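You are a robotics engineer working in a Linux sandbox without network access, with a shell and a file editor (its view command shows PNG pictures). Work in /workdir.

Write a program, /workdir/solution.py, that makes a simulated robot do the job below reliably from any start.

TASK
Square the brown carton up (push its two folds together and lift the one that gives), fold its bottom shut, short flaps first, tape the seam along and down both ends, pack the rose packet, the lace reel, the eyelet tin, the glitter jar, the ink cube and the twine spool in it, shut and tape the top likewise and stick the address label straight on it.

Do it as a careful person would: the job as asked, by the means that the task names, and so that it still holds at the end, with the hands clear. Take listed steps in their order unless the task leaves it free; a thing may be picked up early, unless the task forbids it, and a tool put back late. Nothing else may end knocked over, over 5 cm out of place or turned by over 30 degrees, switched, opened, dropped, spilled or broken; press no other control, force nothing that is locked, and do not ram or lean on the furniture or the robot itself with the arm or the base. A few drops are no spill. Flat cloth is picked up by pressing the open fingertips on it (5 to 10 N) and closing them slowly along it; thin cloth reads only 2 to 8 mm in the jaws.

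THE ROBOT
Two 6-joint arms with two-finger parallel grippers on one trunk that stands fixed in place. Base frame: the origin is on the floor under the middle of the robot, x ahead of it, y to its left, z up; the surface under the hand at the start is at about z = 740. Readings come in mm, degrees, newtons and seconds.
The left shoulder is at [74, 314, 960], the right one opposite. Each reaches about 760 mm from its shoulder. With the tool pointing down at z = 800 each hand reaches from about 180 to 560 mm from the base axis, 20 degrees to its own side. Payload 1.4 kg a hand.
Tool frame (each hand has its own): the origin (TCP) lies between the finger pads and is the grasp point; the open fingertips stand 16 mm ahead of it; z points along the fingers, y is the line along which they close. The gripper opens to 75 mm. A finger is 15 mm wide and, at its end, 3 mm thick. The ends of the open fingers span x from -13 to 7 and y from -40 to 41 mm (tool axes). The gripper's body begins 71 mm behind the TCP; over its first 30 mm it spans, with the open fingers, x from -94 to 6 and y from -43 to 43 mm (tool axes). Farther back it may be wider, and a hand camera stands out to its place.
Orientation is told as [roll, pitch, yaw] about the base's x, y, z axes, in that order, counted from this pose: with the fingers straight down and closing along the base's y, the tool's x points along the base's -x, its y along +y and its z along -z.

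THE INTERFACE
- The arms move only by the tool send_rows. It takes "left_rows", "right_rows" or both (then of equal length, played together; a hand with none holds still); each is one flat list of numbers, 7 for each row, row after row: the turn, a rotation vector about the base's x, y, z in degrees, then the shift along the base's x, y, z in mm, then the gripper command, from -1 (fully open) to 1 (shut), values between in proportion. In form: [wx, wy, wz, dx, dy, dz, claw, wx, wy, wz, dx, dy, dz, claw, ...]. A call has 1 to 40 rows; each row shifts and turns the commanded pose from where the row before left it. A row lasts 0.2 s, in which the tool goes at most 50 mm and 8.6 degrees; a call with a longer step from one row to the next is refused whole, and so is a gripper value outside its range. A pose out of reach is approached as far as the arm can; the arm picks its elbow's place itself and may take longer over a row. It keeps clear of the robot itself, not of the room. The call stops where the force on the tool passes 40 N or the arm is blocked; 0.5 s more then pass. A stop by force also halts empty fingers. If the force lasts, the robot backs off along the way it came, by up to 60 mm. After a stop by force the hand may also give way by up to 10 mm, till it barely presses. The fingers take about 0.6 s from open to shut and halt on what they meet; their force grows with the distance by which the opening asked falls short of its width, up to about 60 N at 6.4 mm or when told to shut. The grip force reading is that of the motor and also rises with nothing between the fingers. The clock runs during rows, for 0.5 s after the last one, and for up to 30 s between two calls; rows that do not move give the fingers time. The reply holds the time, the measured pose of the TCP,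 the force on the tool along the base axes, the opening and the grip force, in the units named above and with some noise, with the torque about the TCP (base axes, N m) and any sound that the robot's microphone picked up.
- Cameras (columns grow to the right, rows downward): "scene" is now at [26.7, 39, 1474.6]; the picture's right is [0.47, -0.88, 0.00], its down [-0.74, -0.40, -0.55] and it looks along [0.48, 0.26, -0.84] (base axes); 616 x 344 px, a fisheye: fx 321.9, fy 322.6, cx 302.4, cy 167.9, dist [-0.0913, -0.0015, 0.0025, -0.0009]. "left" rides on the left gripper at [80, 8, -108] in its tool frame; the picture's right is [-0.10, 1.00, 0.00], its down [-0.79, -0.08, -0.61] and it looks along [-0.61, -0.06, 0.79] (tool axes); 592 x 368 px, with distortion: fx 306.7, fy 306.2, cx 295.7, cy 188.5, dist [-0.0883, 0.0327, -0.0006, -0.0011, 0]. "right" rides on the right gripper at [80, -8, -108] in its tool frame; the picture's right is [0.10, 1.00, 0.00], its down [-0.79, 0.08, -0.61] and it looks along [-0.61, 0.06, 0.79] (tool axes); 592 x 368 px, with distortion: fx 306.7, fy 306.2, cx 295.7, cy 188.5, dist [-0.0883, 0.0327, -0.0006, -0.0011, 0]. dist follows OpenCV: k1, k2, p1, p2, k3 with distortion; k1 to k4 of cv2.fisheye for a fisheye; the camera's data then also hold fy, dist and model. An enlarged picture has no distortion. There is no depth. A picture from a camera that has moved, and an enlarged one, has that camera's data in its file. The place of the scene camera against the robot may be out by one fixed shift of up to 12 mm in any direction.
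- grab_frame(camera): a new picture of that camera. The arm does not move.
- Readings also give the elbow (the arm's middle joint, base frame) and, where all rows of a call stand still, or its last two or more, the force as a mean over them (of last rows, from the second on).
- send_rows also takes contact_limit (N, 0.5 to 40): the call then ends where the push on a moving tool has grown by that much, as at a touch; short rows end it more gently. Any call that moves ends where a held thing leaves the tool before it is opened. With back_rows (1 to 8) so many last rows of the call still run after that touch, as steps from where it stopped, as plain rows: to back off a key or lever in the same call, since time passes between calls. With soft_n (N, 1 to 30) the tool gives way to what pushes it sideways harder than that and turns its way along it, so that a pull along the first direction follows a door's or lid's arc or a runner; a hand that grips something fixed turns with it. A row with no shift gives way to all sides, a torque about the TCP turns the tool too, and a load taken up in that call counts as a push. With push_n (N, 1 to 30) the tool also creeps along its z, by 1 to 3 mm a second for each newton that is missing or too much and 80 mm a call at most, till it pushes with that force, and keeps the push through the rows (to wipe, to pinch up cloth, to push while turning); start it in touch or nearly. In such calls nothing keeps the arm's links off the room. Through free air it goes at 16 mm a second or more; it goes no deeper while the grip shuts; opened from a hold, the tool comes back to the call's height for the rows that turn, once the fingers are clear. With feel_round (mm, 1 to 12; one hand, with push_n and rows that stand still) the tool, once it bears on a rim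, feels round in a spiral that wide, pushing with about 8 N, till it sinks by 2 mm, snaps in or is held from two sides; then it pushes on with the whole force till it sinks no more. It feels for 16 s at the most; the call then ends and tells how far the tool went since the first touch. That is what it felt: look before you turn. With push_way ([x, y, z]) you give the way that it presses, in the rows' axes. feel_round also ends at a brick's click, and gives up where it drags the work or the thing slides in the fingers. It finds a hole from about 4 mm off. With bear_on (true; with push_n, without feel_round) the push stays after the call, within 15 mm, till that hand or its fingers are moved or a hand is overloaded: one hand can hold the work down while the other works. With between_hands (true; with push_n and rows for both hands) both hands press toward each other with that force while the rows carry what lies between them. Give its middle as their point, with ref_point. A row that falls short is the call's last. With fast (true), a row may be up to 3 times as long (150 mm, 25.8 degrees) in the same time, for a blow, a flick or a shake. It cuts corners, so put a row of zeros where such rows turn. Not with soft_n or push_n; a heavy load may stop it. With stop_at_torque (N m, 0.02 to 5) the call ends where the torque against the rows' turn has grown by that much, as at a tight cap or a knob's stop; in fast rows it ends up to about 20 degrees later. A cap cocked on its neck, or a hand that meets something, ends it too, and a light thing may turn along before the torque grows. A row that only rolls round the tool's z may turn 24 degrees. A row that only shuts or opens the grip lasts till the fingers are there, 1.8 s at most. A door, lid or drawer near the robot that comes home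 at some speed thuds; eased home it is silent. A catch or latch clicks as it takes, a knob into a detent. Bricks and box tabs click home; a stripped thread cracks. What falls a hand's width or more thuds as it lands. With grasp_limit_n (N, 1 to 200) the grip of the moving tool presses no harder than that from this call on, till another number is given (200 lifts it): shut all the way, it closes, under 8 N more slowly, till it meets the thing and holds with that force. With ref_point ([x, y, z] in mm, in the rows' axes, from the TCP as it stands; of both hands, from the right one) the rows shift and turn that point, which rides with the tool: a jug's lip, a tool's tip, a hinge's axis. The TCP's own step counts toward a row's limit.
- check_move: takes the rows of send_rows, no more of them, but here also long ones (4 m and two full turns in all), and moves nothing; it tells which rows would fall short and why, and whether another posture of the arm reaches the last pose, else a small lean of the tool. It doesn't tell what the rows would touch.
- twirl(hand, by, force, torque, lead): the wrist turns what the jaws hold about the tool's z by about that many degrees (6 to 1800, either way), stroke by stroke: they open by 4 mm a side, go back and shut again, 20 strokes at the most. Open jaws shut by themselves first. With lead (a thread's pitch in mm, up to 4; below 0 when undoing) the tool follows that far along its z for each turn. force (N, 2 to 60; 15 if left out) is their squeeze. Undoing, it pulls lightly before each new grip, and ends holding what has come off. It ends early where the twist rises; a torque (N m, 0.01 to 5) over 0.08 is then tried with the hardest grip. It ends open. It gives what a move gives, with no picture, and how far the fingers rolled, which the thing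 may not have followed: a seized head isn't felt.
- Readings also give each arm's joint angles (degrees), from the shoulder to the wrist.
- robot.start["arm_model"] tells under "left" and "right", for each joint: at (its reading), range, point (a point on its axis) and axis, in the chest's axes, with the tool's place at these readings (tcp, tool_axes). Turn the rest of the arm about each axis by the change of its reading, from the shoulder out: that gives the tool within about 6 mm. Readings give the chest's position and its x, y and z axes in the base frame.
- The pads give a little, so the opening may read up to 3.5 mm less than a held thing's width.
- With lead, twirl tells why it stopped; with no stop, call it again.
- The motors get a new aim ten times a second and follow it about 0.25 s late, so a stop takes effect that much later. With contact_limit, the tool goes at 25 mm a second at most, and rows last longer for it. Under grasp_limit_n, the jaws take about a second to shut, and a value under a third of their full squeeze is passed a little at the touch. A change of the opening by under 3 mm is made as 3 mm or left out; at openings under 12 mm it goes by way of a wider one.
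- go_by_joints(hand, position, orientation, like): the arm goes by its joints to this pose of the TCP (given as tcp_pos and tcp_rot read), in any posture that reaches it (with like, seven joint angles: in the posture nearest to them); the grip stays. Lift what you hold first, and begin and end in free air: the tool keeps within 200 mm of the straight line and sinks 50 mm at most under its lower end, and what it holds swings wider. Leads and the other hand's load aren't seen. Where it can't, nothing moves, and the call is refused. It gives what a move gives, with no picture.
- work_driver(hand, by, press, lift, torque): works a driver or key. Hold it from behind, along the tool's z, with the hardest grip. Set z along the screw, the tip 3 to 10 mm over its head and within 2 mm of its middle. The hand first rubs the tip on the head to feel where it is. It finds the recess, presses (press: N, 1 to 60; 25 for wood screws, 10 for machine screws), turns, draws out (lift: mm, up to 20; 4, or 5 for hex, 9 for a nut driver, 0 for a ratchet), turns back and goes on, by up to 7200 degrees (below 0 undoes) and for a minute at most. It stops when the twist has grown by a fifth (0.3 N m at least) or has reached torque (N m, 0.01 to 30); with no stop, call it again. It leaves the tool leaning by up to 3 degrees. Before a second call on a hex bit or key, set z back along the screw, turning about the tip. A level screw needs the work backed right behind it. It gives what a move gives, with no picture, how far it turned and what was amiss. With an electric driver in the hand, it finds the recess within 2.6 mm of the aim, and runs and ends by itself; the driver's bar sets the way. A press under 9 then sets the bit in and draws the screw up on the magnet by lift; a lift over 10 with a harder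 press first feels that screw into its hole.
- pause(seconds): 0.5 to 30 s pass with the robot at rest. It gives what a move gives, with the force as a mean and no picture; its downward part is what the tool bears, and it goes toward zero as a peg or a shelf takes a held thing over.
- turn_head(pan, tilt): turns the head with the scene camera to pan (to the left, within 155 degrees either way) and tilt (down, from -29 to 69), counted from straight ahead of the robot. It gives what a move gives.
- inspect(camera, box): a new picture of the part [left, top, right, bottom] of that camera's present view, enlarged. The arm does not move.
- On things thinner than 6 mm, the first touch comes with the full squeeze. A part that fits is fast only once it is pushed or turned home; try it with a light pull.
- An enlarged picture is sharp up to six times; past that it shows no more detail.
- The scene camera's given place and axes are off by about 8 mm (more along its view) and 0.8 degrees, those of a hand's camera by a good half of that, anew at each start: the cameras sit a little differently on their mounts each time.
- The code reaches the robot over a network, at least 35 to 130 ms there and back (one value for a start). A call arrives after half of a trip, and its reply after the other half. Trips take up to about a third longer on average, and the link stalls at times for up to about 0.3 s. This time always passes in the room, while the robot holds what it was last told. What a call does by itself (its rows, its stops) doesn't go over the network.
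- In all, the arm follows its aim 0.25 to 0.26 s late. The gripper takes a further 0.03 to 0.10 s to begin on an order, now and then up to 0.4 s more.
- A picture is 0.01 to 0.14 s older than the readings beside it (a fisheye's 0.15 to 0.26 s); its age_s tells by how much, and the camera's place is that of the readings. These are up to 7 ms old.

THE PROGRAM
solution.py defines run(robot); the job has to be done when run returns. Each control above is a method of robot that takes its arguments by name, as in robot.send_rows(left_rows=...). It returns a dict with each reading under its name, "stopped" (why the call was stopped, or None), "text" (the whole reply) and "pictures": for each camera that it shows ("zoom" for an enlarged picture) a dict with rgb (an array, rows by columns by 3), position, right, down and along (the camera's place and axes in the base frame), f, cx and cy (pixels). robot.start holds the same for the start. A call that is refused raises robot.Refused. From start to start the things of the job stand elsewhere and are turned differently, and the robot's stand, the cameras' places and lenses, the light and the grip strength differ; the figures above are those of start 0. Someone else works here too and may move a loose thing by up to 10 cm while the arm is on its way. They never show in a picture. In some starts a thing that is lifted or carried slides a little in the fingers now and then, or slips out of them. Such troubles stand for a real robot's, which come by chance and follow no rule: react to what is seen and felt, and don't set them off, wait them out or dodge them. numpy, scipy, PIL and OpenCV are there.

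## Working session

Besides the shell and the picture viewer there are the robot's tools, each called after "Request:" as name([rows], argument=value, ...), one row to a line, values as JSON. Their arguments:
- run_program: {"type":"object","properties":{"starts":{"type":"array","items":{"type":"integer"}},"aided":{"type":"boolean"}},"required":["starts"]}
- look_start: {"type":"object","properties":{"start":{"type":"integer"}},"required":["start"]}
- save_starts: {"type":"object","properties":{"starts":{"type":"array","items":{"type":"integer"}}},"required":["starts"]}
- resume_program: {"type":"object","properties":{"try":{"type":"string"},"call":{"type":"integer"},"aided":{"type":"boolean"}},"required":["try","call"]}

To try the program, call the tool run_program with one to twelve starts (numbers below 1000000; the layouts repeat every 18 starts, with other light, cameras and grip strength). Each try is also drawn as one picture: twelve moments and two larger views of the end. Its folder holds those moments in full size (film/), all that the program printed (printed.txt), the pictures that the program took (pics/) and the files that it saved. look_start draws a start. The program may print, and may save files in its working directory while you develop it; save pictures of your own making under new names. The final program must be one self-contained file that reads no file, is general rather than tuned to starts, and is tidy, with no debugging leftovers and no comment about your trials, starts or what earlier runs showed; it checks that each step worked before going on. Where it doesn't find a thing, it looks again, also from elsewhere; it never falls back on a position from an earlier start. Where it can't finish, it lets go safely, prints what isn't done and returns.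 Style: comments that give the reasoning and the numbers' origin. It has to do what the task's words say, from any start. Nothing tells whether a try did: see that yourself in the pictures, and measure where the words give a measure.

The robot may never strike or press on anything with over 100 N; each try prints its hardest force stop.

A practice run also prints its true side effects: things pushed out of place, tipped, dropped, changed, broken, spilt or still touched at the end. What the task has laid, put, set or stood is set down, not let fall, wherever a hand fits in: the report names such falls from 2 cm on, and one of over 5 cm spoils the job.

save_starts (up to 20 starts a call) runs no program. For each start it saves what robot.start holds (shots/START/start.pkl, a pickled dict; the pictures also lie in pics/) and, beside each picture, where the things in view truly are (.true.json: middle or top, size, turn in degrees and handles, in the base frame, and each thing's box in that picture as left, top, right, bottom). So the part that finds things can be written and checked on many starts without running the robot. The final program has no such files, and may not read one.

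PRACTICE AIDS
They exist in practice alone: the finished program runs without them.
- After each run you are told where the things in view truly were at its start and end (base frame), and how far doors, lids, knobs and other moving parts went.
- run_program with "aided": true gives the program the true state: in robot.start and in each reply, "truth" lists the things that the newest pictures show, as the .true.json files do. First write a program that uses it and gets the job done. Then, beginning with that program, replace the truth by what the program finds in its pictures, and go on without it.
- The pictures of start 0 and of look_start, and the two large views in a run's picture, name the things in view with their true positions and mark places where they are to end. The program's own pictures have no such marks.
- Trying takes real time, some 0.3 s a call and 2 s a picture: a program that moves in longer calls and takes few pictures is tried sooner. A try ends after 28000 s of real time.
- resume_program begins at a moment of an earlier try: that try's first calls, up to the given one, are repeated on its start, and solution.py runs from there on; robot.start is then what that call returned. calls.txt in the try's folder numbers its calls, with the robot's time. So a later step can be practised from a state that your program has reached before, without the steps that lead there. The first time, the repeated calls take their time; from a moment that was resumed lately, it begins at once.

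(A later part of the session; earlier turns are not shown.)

```bash
cd /workdir; ls src dev2; wc -l src/*
```

```text
dev2:
c1.py
c2.py
c3.py
c4.py
c5.py
c6.py
c7.py
c8.py
ed.py
lay.py
lib.py
mk.py
mk.sh
off.py
p1.py
s1.py
spy.py
stage.py
t1.py
t2.py
t3.py

src:
01_head.py
02_arm.py
03_rig.py
04_view.py
05_carton.py
06_eyes.py
07_things.py
08_setup.py
09_handling.py
10_flat.py
11_fold.py
  129 src/01_head.py
  192 src/02_arm.py
  189 src/03_rig.py
   84 src/04_view.py
   77 src/05_carton.py
  268 src/06_eyes.py
  223 src/07_things.py
   67 src/08_setup.py
  210 src/09_handling.py
  176 src/10_flat.py
  134 src/11_fold.py
 1749 total
```

```bash
cd /workdir; cat src/01_head* src/02_arm* src/03_rig*
```

```text
"""Erects a flat carton, tapes its bottom, packs six things, tapes its top and labels it.

Units are mm, degrees and newtons, in the robot's base frame.  The program has four layers:
the arms (kinematics and an error model), the rig (moves, with collision checks), the eyes
(models fitted to pictures, which also calibrate arms and cameras) and the job's steps.
"""
import copy
import itertools

import cv2
import numpy as np
from scipy.ndimage import gaussian_filter1d
from scipy.spatial.transform import Rotation

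EX, EY, EZ = np.eye(3)
ZERO = np.zeros(3)
TABLE = 740.0


class Trouble(Exception):
    """A step did not work out; the message says what was seen or felt."""


# ------------------------------------------------------------------------------- geometry

def vec(*values):
    return np.array(values, float)


def norm(v):
    return np.linalg.norm(v, axis=-1)


def unit(v):
    return v / norm(v)[..., None]


def spin(turn_vector):
    """Rotation matrix (or matrices) for a rotation vector in degrees."""
    return Rotation.from_rotvec(np.radians(turn_vector)).as_matrix()


def turn(axis, degrees):
    return spin(np.multiply.outer(degrees, axis))


def turn_between(start, end):
    """Rotation vector, in degrees, that takes one set of axes to another."""
    return np.degrees(Rotation.from_matrix(end @ start.T).as_rotvec())


def sin(degrees):
    return np.sin(np.radians(degrees))


def cos(degrees):
    return np.cos(np.radians(degrees))


def heading(yaw):
    return vec(cos(yaw), sin(yaw), 0)


def yaw_of(v):
    return float(np.degrees(np.arctan2(v[1], v[0])))


def wrap(degrees, period=360):
    return (degrees + period / 2) % period - period / 2


def at_height(point, z):
    return vec(point[0], point[1], z)


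def grid(*ticks):
    return np.stack(np.meshgrid(*ticks, indexing="ij"), -1).astype(float)


def tool_axes(along, camera_side):
    """Tool axes with the fingers along one direction and the camera toward another."""
    z = unit(along)
    x = unit(camera_side - (camera_side @ z) * z)
    return np.c_[x, np.cross(z, x), z]


def leaning(toward, lean, camera_side=None):
    """Fingers that point down and, by `lean`, toward a level direction; camera underneath."""
    along = toward * sin(lean) - EZ * cos(lean)
    return tool_axes(along, -toward if camera_side is None else camera_side)


class Place:
    """A frame on the table: u along a thing, v to the left of that, z the height as it is."""

    def __init__(self, centre, yaw):
        self.centre, self.yaw = at_height(centre, 0), float(yaw)
        self.u, self.v = heading(yaw), heading(yaw + 90)
        self.axes = np.c_[self.u, self.v, EZ]

    def __call__(self, u, v, z):
        return self.centre + self.axes @ vec(u, v, z)

    def moved(self, values):
        """Shifted by x and y, and turned."""
        return Place(self.centre + at_height(values, 0), self.yaw + values[2])

    def off(self, other):
        """Distance and turn to another place."""
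        return norm(other.centre - self.centre), abs(wrap(other.yaw - self.yaw))


class Block:
    """A box in space: something to keep clear of, or a plate of the carton."""

    def __init__(self, centre, axes, half):
        self.centre, self.axes, self.half = centre, axes, np.asarray(half, float)

    def distance(self, points):
        beyond = np.abs((points - self.centre) @ self.axes) - self.half
        return norm(np.maximum(beyond, 0)) + np.minimum(beyond.max(-1), 0)

    def entry(self, origin, rays):
        """How far along each ray from `origin` the box begins; infinite for a miss."""
        start = (origin - self.centre) @ self.axes
        slope = 1 / (rays @ self.axes + 1e-12)
        a, b = (-self.half - start) * slope, (self.half - start) * slope
        near, far = np.minimum(a, b).max(-1), np.maximum(a, b).min(-1)
        return np.where((near <= far) & (near > 0), near, np.inf)


# ----------------------------------------------------------------------------------- arms

# The left arm as robot.start["arm_model"] gives it, at the joint angles REFERENCE: a point
# on each joint's axis, then the middle between the fingertips.  The right arm mirrors it.
REFERENCE = vec(0, 0, 90, 0, 90, 0)
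JOINT_POINTS = vec((60, 300, 919), (80, 300, 960), (80, 300, 1224), (325, 300, 1284),
                   (399, 300, 1284), (434, 300, 1284), (581.3, 300, 1240))
TOOL_AT_REFERENCE = vec((0, 0, 1), (0, 1, 0), (-1, 0, 0))
LOWEST, HIGHEST = vec(-148, -88, 2, -88, 2, -118), vec(173, 118, 175, 88, 178, 118)
TIP_AHEAD = 16.0                      # of the TCP; all aims here are for the fingertips
FULL_OPEN = 75.0
PARKED = vec(-65, 0, 85, 80, 90, 0)   # swung outward, off the scene camera's view of the work

# Degrees per N m.  GIVE is how far a joint's reading yields to a load (measured by pressing
# on the table); SAG is the bending beyond the reading, a first guess for the calibration.
GIVE = vec(0.1, 0.1, 0.15, 2.6, 3.8, 5.0)
SAG = vec(0.04, 0.04, 0.05, 0.3, 0.5, 0.4)
PLAY = vec(0, 0, 0, 0.17, 0.17, 0)    # degrees that the wrist's gears shift when a load turns over
LINK_MASSES = (1.47, 0.98, 0.47, 0.4, 0.8)     # kg, upper arm to gripper


class Aim:
    """Where a hand is to rest, and the force and torque that it exerts there."""

    def __init__(self, tip, axes, force=ZERO, torque=ZERO):
        self.tip, self.axes, self.force, self.torque = tip, axes, force, torque

    def pushing(self, force, point=None):
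        """The same aim with one more force, exerted at `point` or else at the tips."""
        lever = ZERO if point is None else (point - self.tip) / 1000
        return Aim(self.tip, self.axes, self.force + force, self.torque + np.cross(lever, force))

    def shifted(self, shift):
        return Aim(self.tip + shift, self.axes, self.force, self.torque)

    def back(self, distance):
        return Aim(self.tip - distance * self.axes[:, 2], self.axes)

    def slack(self):
        return Aim(self.tip, self.axes)

    def toward(self, other, share):
        def mix(a, b):
            return a + share * (b - a)
        axes = spin(share * turn_between(self.axes, other.axes)) @ self.axes
        return Aim(mix(self.tip, other.tip), axes, mix(self.force, other.force),
                   mix(self.torque, other.torque))


def finger_offset(axes, which):
    """From the middle between the open fingertips to the tip on the tool's +y or -y side."""
    return axes @ vec(-3, 39 * which, 0)


def finger_aim(point, axes, which):
    return Aim(point - finger_offset(axes, which), axes)


class Arm:
    """One arm.  True joint angles are the readings plus offsets plus bending under load."""

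    def __init__(self, name, side):
        self.name, self.side = name, side
        self.points = JOINT_POINTS * vec(1, side, 1)
        self.pivots = vec((0, 0, -side), EY, EY, EY, (0, 0, side), (-side, 0, 0))
        self.offsets, self.sag = np.zeros(6), SAG.copy()
        self.trunk = np.eye(3), ZERO  # turn and shift from the robot's own frame to the true one
        self.reading = None           # joint angles as last read
        self.told = None              # TCP and axes as last commanded
        self.aim = None
        self.trim = np.zeros(6)       # added to commands against joint friction
        self.jaws = FULL_OPEN         # opening asked for
        self.width = FULL_OPEN        # opening as read
        self.cargo = np.zeros((0, 4))  # balls round what it carries: tool x, y, z and radius

    def chain(self, joints, as_read=False):
        """Fingertip, tool axes, joint points and joint axes, for one posture or many."""
        joints = np.asarray(joints) - REFERENCE
        turned, shift = (np.eye(3), ZERO) if as_read else self.trunk
        axes = np.broadcast_to(turned, joints.shape[:-1] + (3, 3))
        point = np.broadcast_to(turned @ self.points[0] + shift, joints.shape[:-1] + (3,))
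        points, pivots = [], []
        for i in range(6):
            points.append(point)
            pivots.append(axes @ self.pivots[i])
            axes = axes @ turn(self.pivots[i], joints[..., i])
            point = point + axes @ (self.points[i + 1] - self.points[i])
        return point, axes @ TOOL_AT_REFERENCE, np.stack(points, -2), np.stack(pivots, -2)

    def solve(self, tip, axes, as_read=False):
        """Joint angles for a pose, and the degrees left to the nearest limit of reach."""
        if not as_read:
            tip, axes = (tip - self.trunk[1]) @ self.trunk[0], self.trunk[0].T @ axes
        wrist = tip - axes @ vec(44, 0, 182.3) - at_height(self.points[0], 960)
        swing = yaw_of(wrist)
        along = turn(EZ, -swing) @ axes[:, 2]
        sideways = np.degrees(np.arcsin(np.clip(along[1], -1, 1)))
        dip = (np.degrees(np.arctan2(-along[2], along[0])) + 90) % 360 - 90
        out, up = np.hypot(*wrist[:2]) - 20 - 74 * cos(dip), wrist[2] + 74 * sin(dip)
        upper, fore = 264.0, np.hypot(245, 60)
        bend = np.arccos(np.clip((out**2 + up**2 - upper**2 - fore**2) / (2 * upper * fore), -1, 1))
        shoulder = np.degrees(np.arctan2(out, up)
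                              - np.arctan2(fore * np.sin(bend), upper + fore * np.cos(bend)))
        elbow = np.degrees(bend + np.arctan2(60, 245))
        rest = (turn(EZ, swing) @ turn(EY, dip) @ turn(EZ, sideways)).T @ axes @ TOOL_AT_REFERENCE.T
        roll = np.degrees(np.arctan2(rest[2, 1], rest[1, 1]))
        joints = vec(-self.side * swing, shoulder, elbow, dip - shoulder - elbow + 90,
                     90 + self.side * sideways, -self.side * roll)
        stretch_left = (upper + fore - np.hypot(out, up)) / 2
        return joints, min((joints - LOWEST).min(), (HIGHEST - joints).min(), stretch_left)

    def torques(self, joints, aim=None):
        """Joint torques (N m) from the arm's own weight, and from what the hand exerts."""
        tip, axes, points, pivots = self.chain(joints)
        middles = [(points[i] + points[i + 1]) / 2 for i in (1, 2, 3)]
        middles += [0.3 * points[4] + 0.7 * points[5], tip - axes @ vec(35, 0, 116)]
        weight = np.zeros((6, 3))
        for i, (mass, middle) in enumerate(zip(LINK_MASSES, middles)):
            weight[:i + 2] += np.cross(middle - points[:i + 2], -9.81 * mass * EZ) / 1000
        exerted = ZERO if aim is None else np.cross(tip - points, aim.force) / 1000 + aim.torque
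        return (pivots * weight).sum(1), (pivots * exerted).sum(1)

    def error(self, load):
        """True joint angles less their readings, under these torques."""
        return self.offsets + self.sag * load + PLAY * np.tanh(load / 0.1)

    def command(self, joints, aim):
        """What to ask of the soft joints so that they truly rest at `joints` under a load."""
        weight, exerted = self.torques(joints, aim)
        return joints - self.error(weight - exerted) + GIVE * exerted + self.trim

    @property
    def load(self):
        return np.subtract(*self.torques(self.reading, self.aim))

    @property
    def joints(self):
        return self.reading + self.error(self.load)

    @property
    def pose(self):
        return Aim(*self.chain(self.joints)[:2])

    @property
    def lag(self):
        """How far the fingertips stand from their aim."""
        return self.pose.tip - self.aim.tip

    def balls(self, joints, width=None):
        """Centres and radii of balls that cover the arm from the elbow on, with its cargo."""
        tip, axes, points, _ = self.chain(joints)
        half = (self.width if width is None else width) / 2
        hand = [(80, 8 * self.side, -124, 22), (35, 0, -124, 16), (-44, 0, -122, 38)]
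        for s in (-1, 1):
            hand += [(-5, s * (half + 2), -8, 10), (-14, s * (half + 7), -35, 20),
                     (-18, s * (half + 8), -65, 23), (-62, s * (half + 8), -68, 23),
                     (-18, s * 22, -88, 25), (-70, s * 22, -88, 25)]
        hand = np.r_[vec(*hand), self.cargo]
        elbow, wrist = points[..., 2:3, :], points[..., 3:4, :]
        forearm = elbow + vec(0, 0.35, 0.7)[:, None] * (wrist - elbow)
        in_hand = tip[..., None, :] + hand[:, :3] @ np.swapaxes(axes, -1, -2)
        return (np.concatenate([forearm, points[..., 3:, :], in_hand], -2),
                np.r_[52, 48, 46, 42, 32, 38, hand[:, 3]])

    def body_gap(self, joints):
        """Room to the robot's own base plate, mast and shoulders, as check_move reckons it."""
        tip, axes, points, _ = self.chain(joints, as_read=True)
        hand = vec((-44, 0, -126), (80, 8 * self.side, -124), (-90, 0, -76), (0, 0, 0),
                   (-44, 43, -86), (-44, -43, -86))
        centres = np.concatenate([points[..., 2:4, :].mean(-2, keepdims=True), points[..., 3:, :],
                                  tip[..., None, :] + hand @ np.swapaxes(axes, -1, -2)], -2)
        x, y, z = np.moveaxis(centres, -1, 0)
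        plate = (np.hypot(np.maximum(x - 174, 0), np.maximum(z - 853, 0))
                 + np.minimum(np.maximum(x - 174, z - 853), 0))
        mast = np.hypot(x + 35, y) - 32
        shoulder = np.hypot(np.hypot(x - 60, np.abs(y) - 300), np.maximum(z - 980, 0)) - np.where(y * self.side > 0, 66, 110)
        radii = vec(49, 33, 19, 37, 35, 16, 13, 18, 28, 28)
        return (np.minimum(np.minimum(plate, mast), shoulder) - radii).min(-1)

    def room(self, *aims):
        """The least that any of the aims leaves to a joint's limit (degrees) or the body (mm)."""
        least = np.inf
        for aim in aims:
            joints, margin = self.solve(aim.tip, aim.axes)
            if margin > 0:
                asked = self.command(joints, aim) - self.trim
                margin = min(margin, (asked - LOWEST).min(), (HIGHEST - asked).min(),
                             self.body_gap(asked) - 5)
            least = min(least, margin)
        return least


# ---------------------------------------------------------------------------------- moves

ROW_SHIFT, ROW_TURN = 45.0, 8.0       # just inside what one row of send_rows may do
CLUTTER = TABLE + 80                  # nothing that lies on the table is taller than this


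def read_pose(reply, arm):
    turned = Rotation.from_euler("xyz", reply[arm.name + "_tcp_rot"], degrees=True)
    return vec(*reply[arm.name + "_tcp_pos"]), turned.as_matrix() * vec(-1, 1, -1)


class Rig:
    """Moves the two arms to aims in the true frame, and keeps track of what they were told."""

    def __init__(self, robot):
        self.robot = robot
        self.left, self.right = self.arms = Arm("left", 1), Arm("right", -1)
        self.obstacles = {}           # name: list of Blocks that travel keeps clear of
        self.terrain = None
        self.sounds = []
        self.read(robot.start)
        for arm in self.arms:
            self.forget_aim(arm)

    def read(self, reply):
        """Takes in a reply.  Joint angles come from the TCP's pose, which is read more finely."""
        for arm in self.arms:
            point, axes = read_pose(reply, arm)
            arm.reading = arm.solve(point + TIP_AHEAD * axes[:, 2], axes, as_read=True)[0]
            arm.width = reply[arm.name + "_gripper_width"]
        self.sounds += [line for line in reply.get("text", "").splitlines() if "heard" in line]
        self.reply = reply
        return reply

    def forget_aim(self, arm, told=None):
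        """After a stop the robot goes on from where the hand is, and so must we."""
        arm.told = told or read_pose(self.reply, arm)
        arm.aim, arm.trim = None, np.zeros(6)
        arm.aim = arm.pose

    def heard(self, word):
        return sum(line.count(word) for line in self.sounds)

    def send(self, commands, **options):
        """Plays joint commands, one a row, for one arm or both; False if the robot stopped."""
        poses = {}
        for arm, joints in commands.items():
            tips, axes = arm.chain(np.array(joints), as_read=True)[:2]
            poses[arm] = [arm.told] + list(zip(tips - TIP_AHEAD * axes[..., 2], axes))
        rows = {arm: [] for arm in commands}
        for i in range(len(joints)):
            steps = {arm: np.r_[turn_between(p[i][1], p[i + 1][1]), p[i + 1][0] - p[i][0]]
                     for arm, p in poses.items()}
            parts = 1 + int(max(max(norm(s[:3]) / ROW_TURN, norm(s[3:]) / ROW_SHIFT)
                                for s in steps.values()))
            for arm, step in steps.items():
                rows[arm] += [np.r_[step / parts, 1 - 2 * arm.jaws / FULL_OPEN]] * parts
        for first in range(0, len(rows[arm]), 40):
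            lists = {arm.name + "_rows": np.round(r[first:first + 40], 4).ravel().tolist()
                     for arm, r in rows.items()}
            reply = self.read(self.robot.send_rows(**lists, **options))
            if reply["stopped"] or "out of reach" in reply["text"]:
                for arm in commands:
                    self.forget_aim(arm)
                return False
        for arm in commands:
            arm.told = poses[arm][-1]
        return True

    def follow(self, paths, step=10, rest=0, may_stop=False, **options):
        """Takes hands in straight lines through lists of aims, in time with each other."""
        commands = {arm: [] for arm in paths}
        for i in range(max(map(len, paths.values()))):
            legs = {arm: (([arm.aim] + path)[min(i, len(path))], path[min(i, len(path) - 1)])
                    for arm, path in paths.items()}
            count = 1 + int(max(max(norm(b.tip - a.tip), 3 * norm(turn_between(a.axes, b.axes)),
                                    2 * norm(b.force - a.force)) for a, b in legs.values()) / step)
            for arm, (start, end) in legs.items():
                for k in range(1, count + 1):
                    aim = start.toward(end, k / count)
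                    joints, margin = arm.solve(aim.tip, aim.axes)
                    if margin < -1:
                        raise Trouble(f"the {arm.name} hand cannot reach {aim.tip.round()}")
                    commands[arm].append(np.clip(arm.command(joints, aim), LOWEST + 0.5, HIGHEST - 0.5))
        for arm, path in paths.items():
            arm.aim = path[-1]
            commands[arm] += commands[arm][-1:] * rest
        arrived = self.send(commands, **options)
        if not arrived and not may_stop:
            raise Trouble(f"a move was cut short ({self.reply['stopped'] or 'out of reach'})")
        return arrived

    def move(self, arm, *aims, **options):
        return self.follow({arm: list(aims)}, **options)

    def shift(self, arm, shift, **options):
        return self.move(arm, arm.aim.shifted(shift), **options)

    def settle(self, *arms, within=0.7):
        """Joint friction leaves a free hand a few mm off its aim: nudge the joints until not."""
        for _ in range(4):
            off = [arm for arm in arms if norm(arm.lag) > within]
            if not off:
                return
            for arm in off:
                missing = arm.solve(arm.aim.tip, arm.aim.axes)[0] - arm.joints
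                arm.trim = np.clip(arm.trim + 0.8 * missing, -3, 3)
            self.follow({arm: [arm.aim] for arm in off})

    def grip(self, arm, opening, force=200):
        """Sets the jaws and waits for them; returns the opening as read."""
        arm.jaws = opening
        self.move(arm, arm.aim, rest=5, grasp_limit_n=force)
        return arm.width

    def wait(self, seconds):
        self.read(self.robot.pause(seconds=seconds))

    def gap(self, arm, joints, width=None, floor=CLUTTER, ignore=()):
        """Room between an arm, in one posture or many, and everything that it must not touch."""
        centres, radii = arm.balls(joints, width)
        other = self.right if arm is self.left else self.left
        others, other_radii = other.balls(other.joints)
        room = (norm(centres[..., None, :] - others) - other_radii).min(-1)
        room = np.minimum(room, centres[..., 2] - floor)
        if self.terrain:
            room = np.minimum(room, self.terrain.distance(centres))
        for name, blocks in self.obstacles.items():
            for block in blocks if name not in ignore else ():
                room = np.minimum(room, block.distance(centres))
        return np.minimum((room - radii).min(-1), arm.body_gap(joints))

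    def route(self, arm, start, end, width):
        """The shortest of some paths in joint space, direct or by way of one or two postures."""
        def passable(a, b):
            # An end of the path may lie close to the work; the margin grows away from it.
            postures = np.linspace(a, b, 3 + int(norm((b - a) * weights) / 3))
            allowed = [room + norm((postures - e) * weights) / 3 - 1 for e, room in ends]
            return (self.gap(arm, postures, width) > np.minimum(np.minimum(*allowed), 12)).all()

        weights = vec(1, 1, 1, 0.5, 0.5, 0.3)
        ends = [(e, self.gap(arm, e, width)) for e in (start, end)]
        if passable(start, end):
            return [start, end]
        random = np.random.default_rng(0)
        ways = start + random.random((900, 1)) * (end - start)
        ways += random.normal(size=(900, 6)) * random.uniform(3, 40, (900, 1))
        ways = np.clip(ways, LOWEST + 8, HIGHEST - 8)
        ways = ways[self.gap(arm, ways, width) > 15]
        detour = norm((ways - start) * weights) + norm((ways - end) * weights)
        outs, ins = [], []
        for way in ways[np.argsort(detour)][:200]:
            leaves, arrives = passable(start, way), passable(way, end)
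            if leaves and arrives:
                return [start, way, end]
            outs += [way] * int(leaves)
            ins += [way] * int(arrives)
        for a in outs[:15]:
            for b in ins[:15]:
                if passable(a, b):
                    return [start, a, b, end]
        raise Trouble(f"the {arm.name} arm finds no free way")

    def travel(self, arm, aim, opening=None):
        """Swings an arm through free air to an aim, setting the jaws on the way."""
        end, margin = arm.solve(aim.tip, aim.axes)
        if margin < 0:
            raise Trouble(f"the {arm.name} hand cannot reach {aim.tip.round()}")
        start, before = arm.joints, arm.aim
        corners = self.route(arm, start, end, max(arm.width, opening or 0))
        postures = []
        for a, b in zip(corners, corners[1:]):
            tips, axes = arm.chain(np.linspace(a, b, 9))[:2]
            swing = max(norm(turn_between(axes[i], axes[i + 1])) for i in range(8))
            count = 1 + int(8 * max(norm(np.diff(tips, axis=0)).max() / 38, swing / 7))
            postures += list(np.linspace(a, b, count + 1)[1:])
        arm.jaws = arm.jaws if opening is None else opening
        arm.aim, arm.trim = aim, np.zeros(6)
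        commands = [np.clip(arm.command(joints, before.toward(aim, (i + 1) / len(postures))),
                            LOWEST + 0.5, HIGHEST - 0.5) for i, joints in enumerate(postures)]
        if not self.send({arm: commands + commands[-1:] * 2}):
            raise Trouble(f"the {arm.name} arm was stopped on its way")

    def park(self, *arms):
        for arm in arms or self.arms:
            if np.abs(arm.joints - PARKED).max() > 5:
                self.travel(arm, Aim(*arm.chain(PARKED)[:2]))
```

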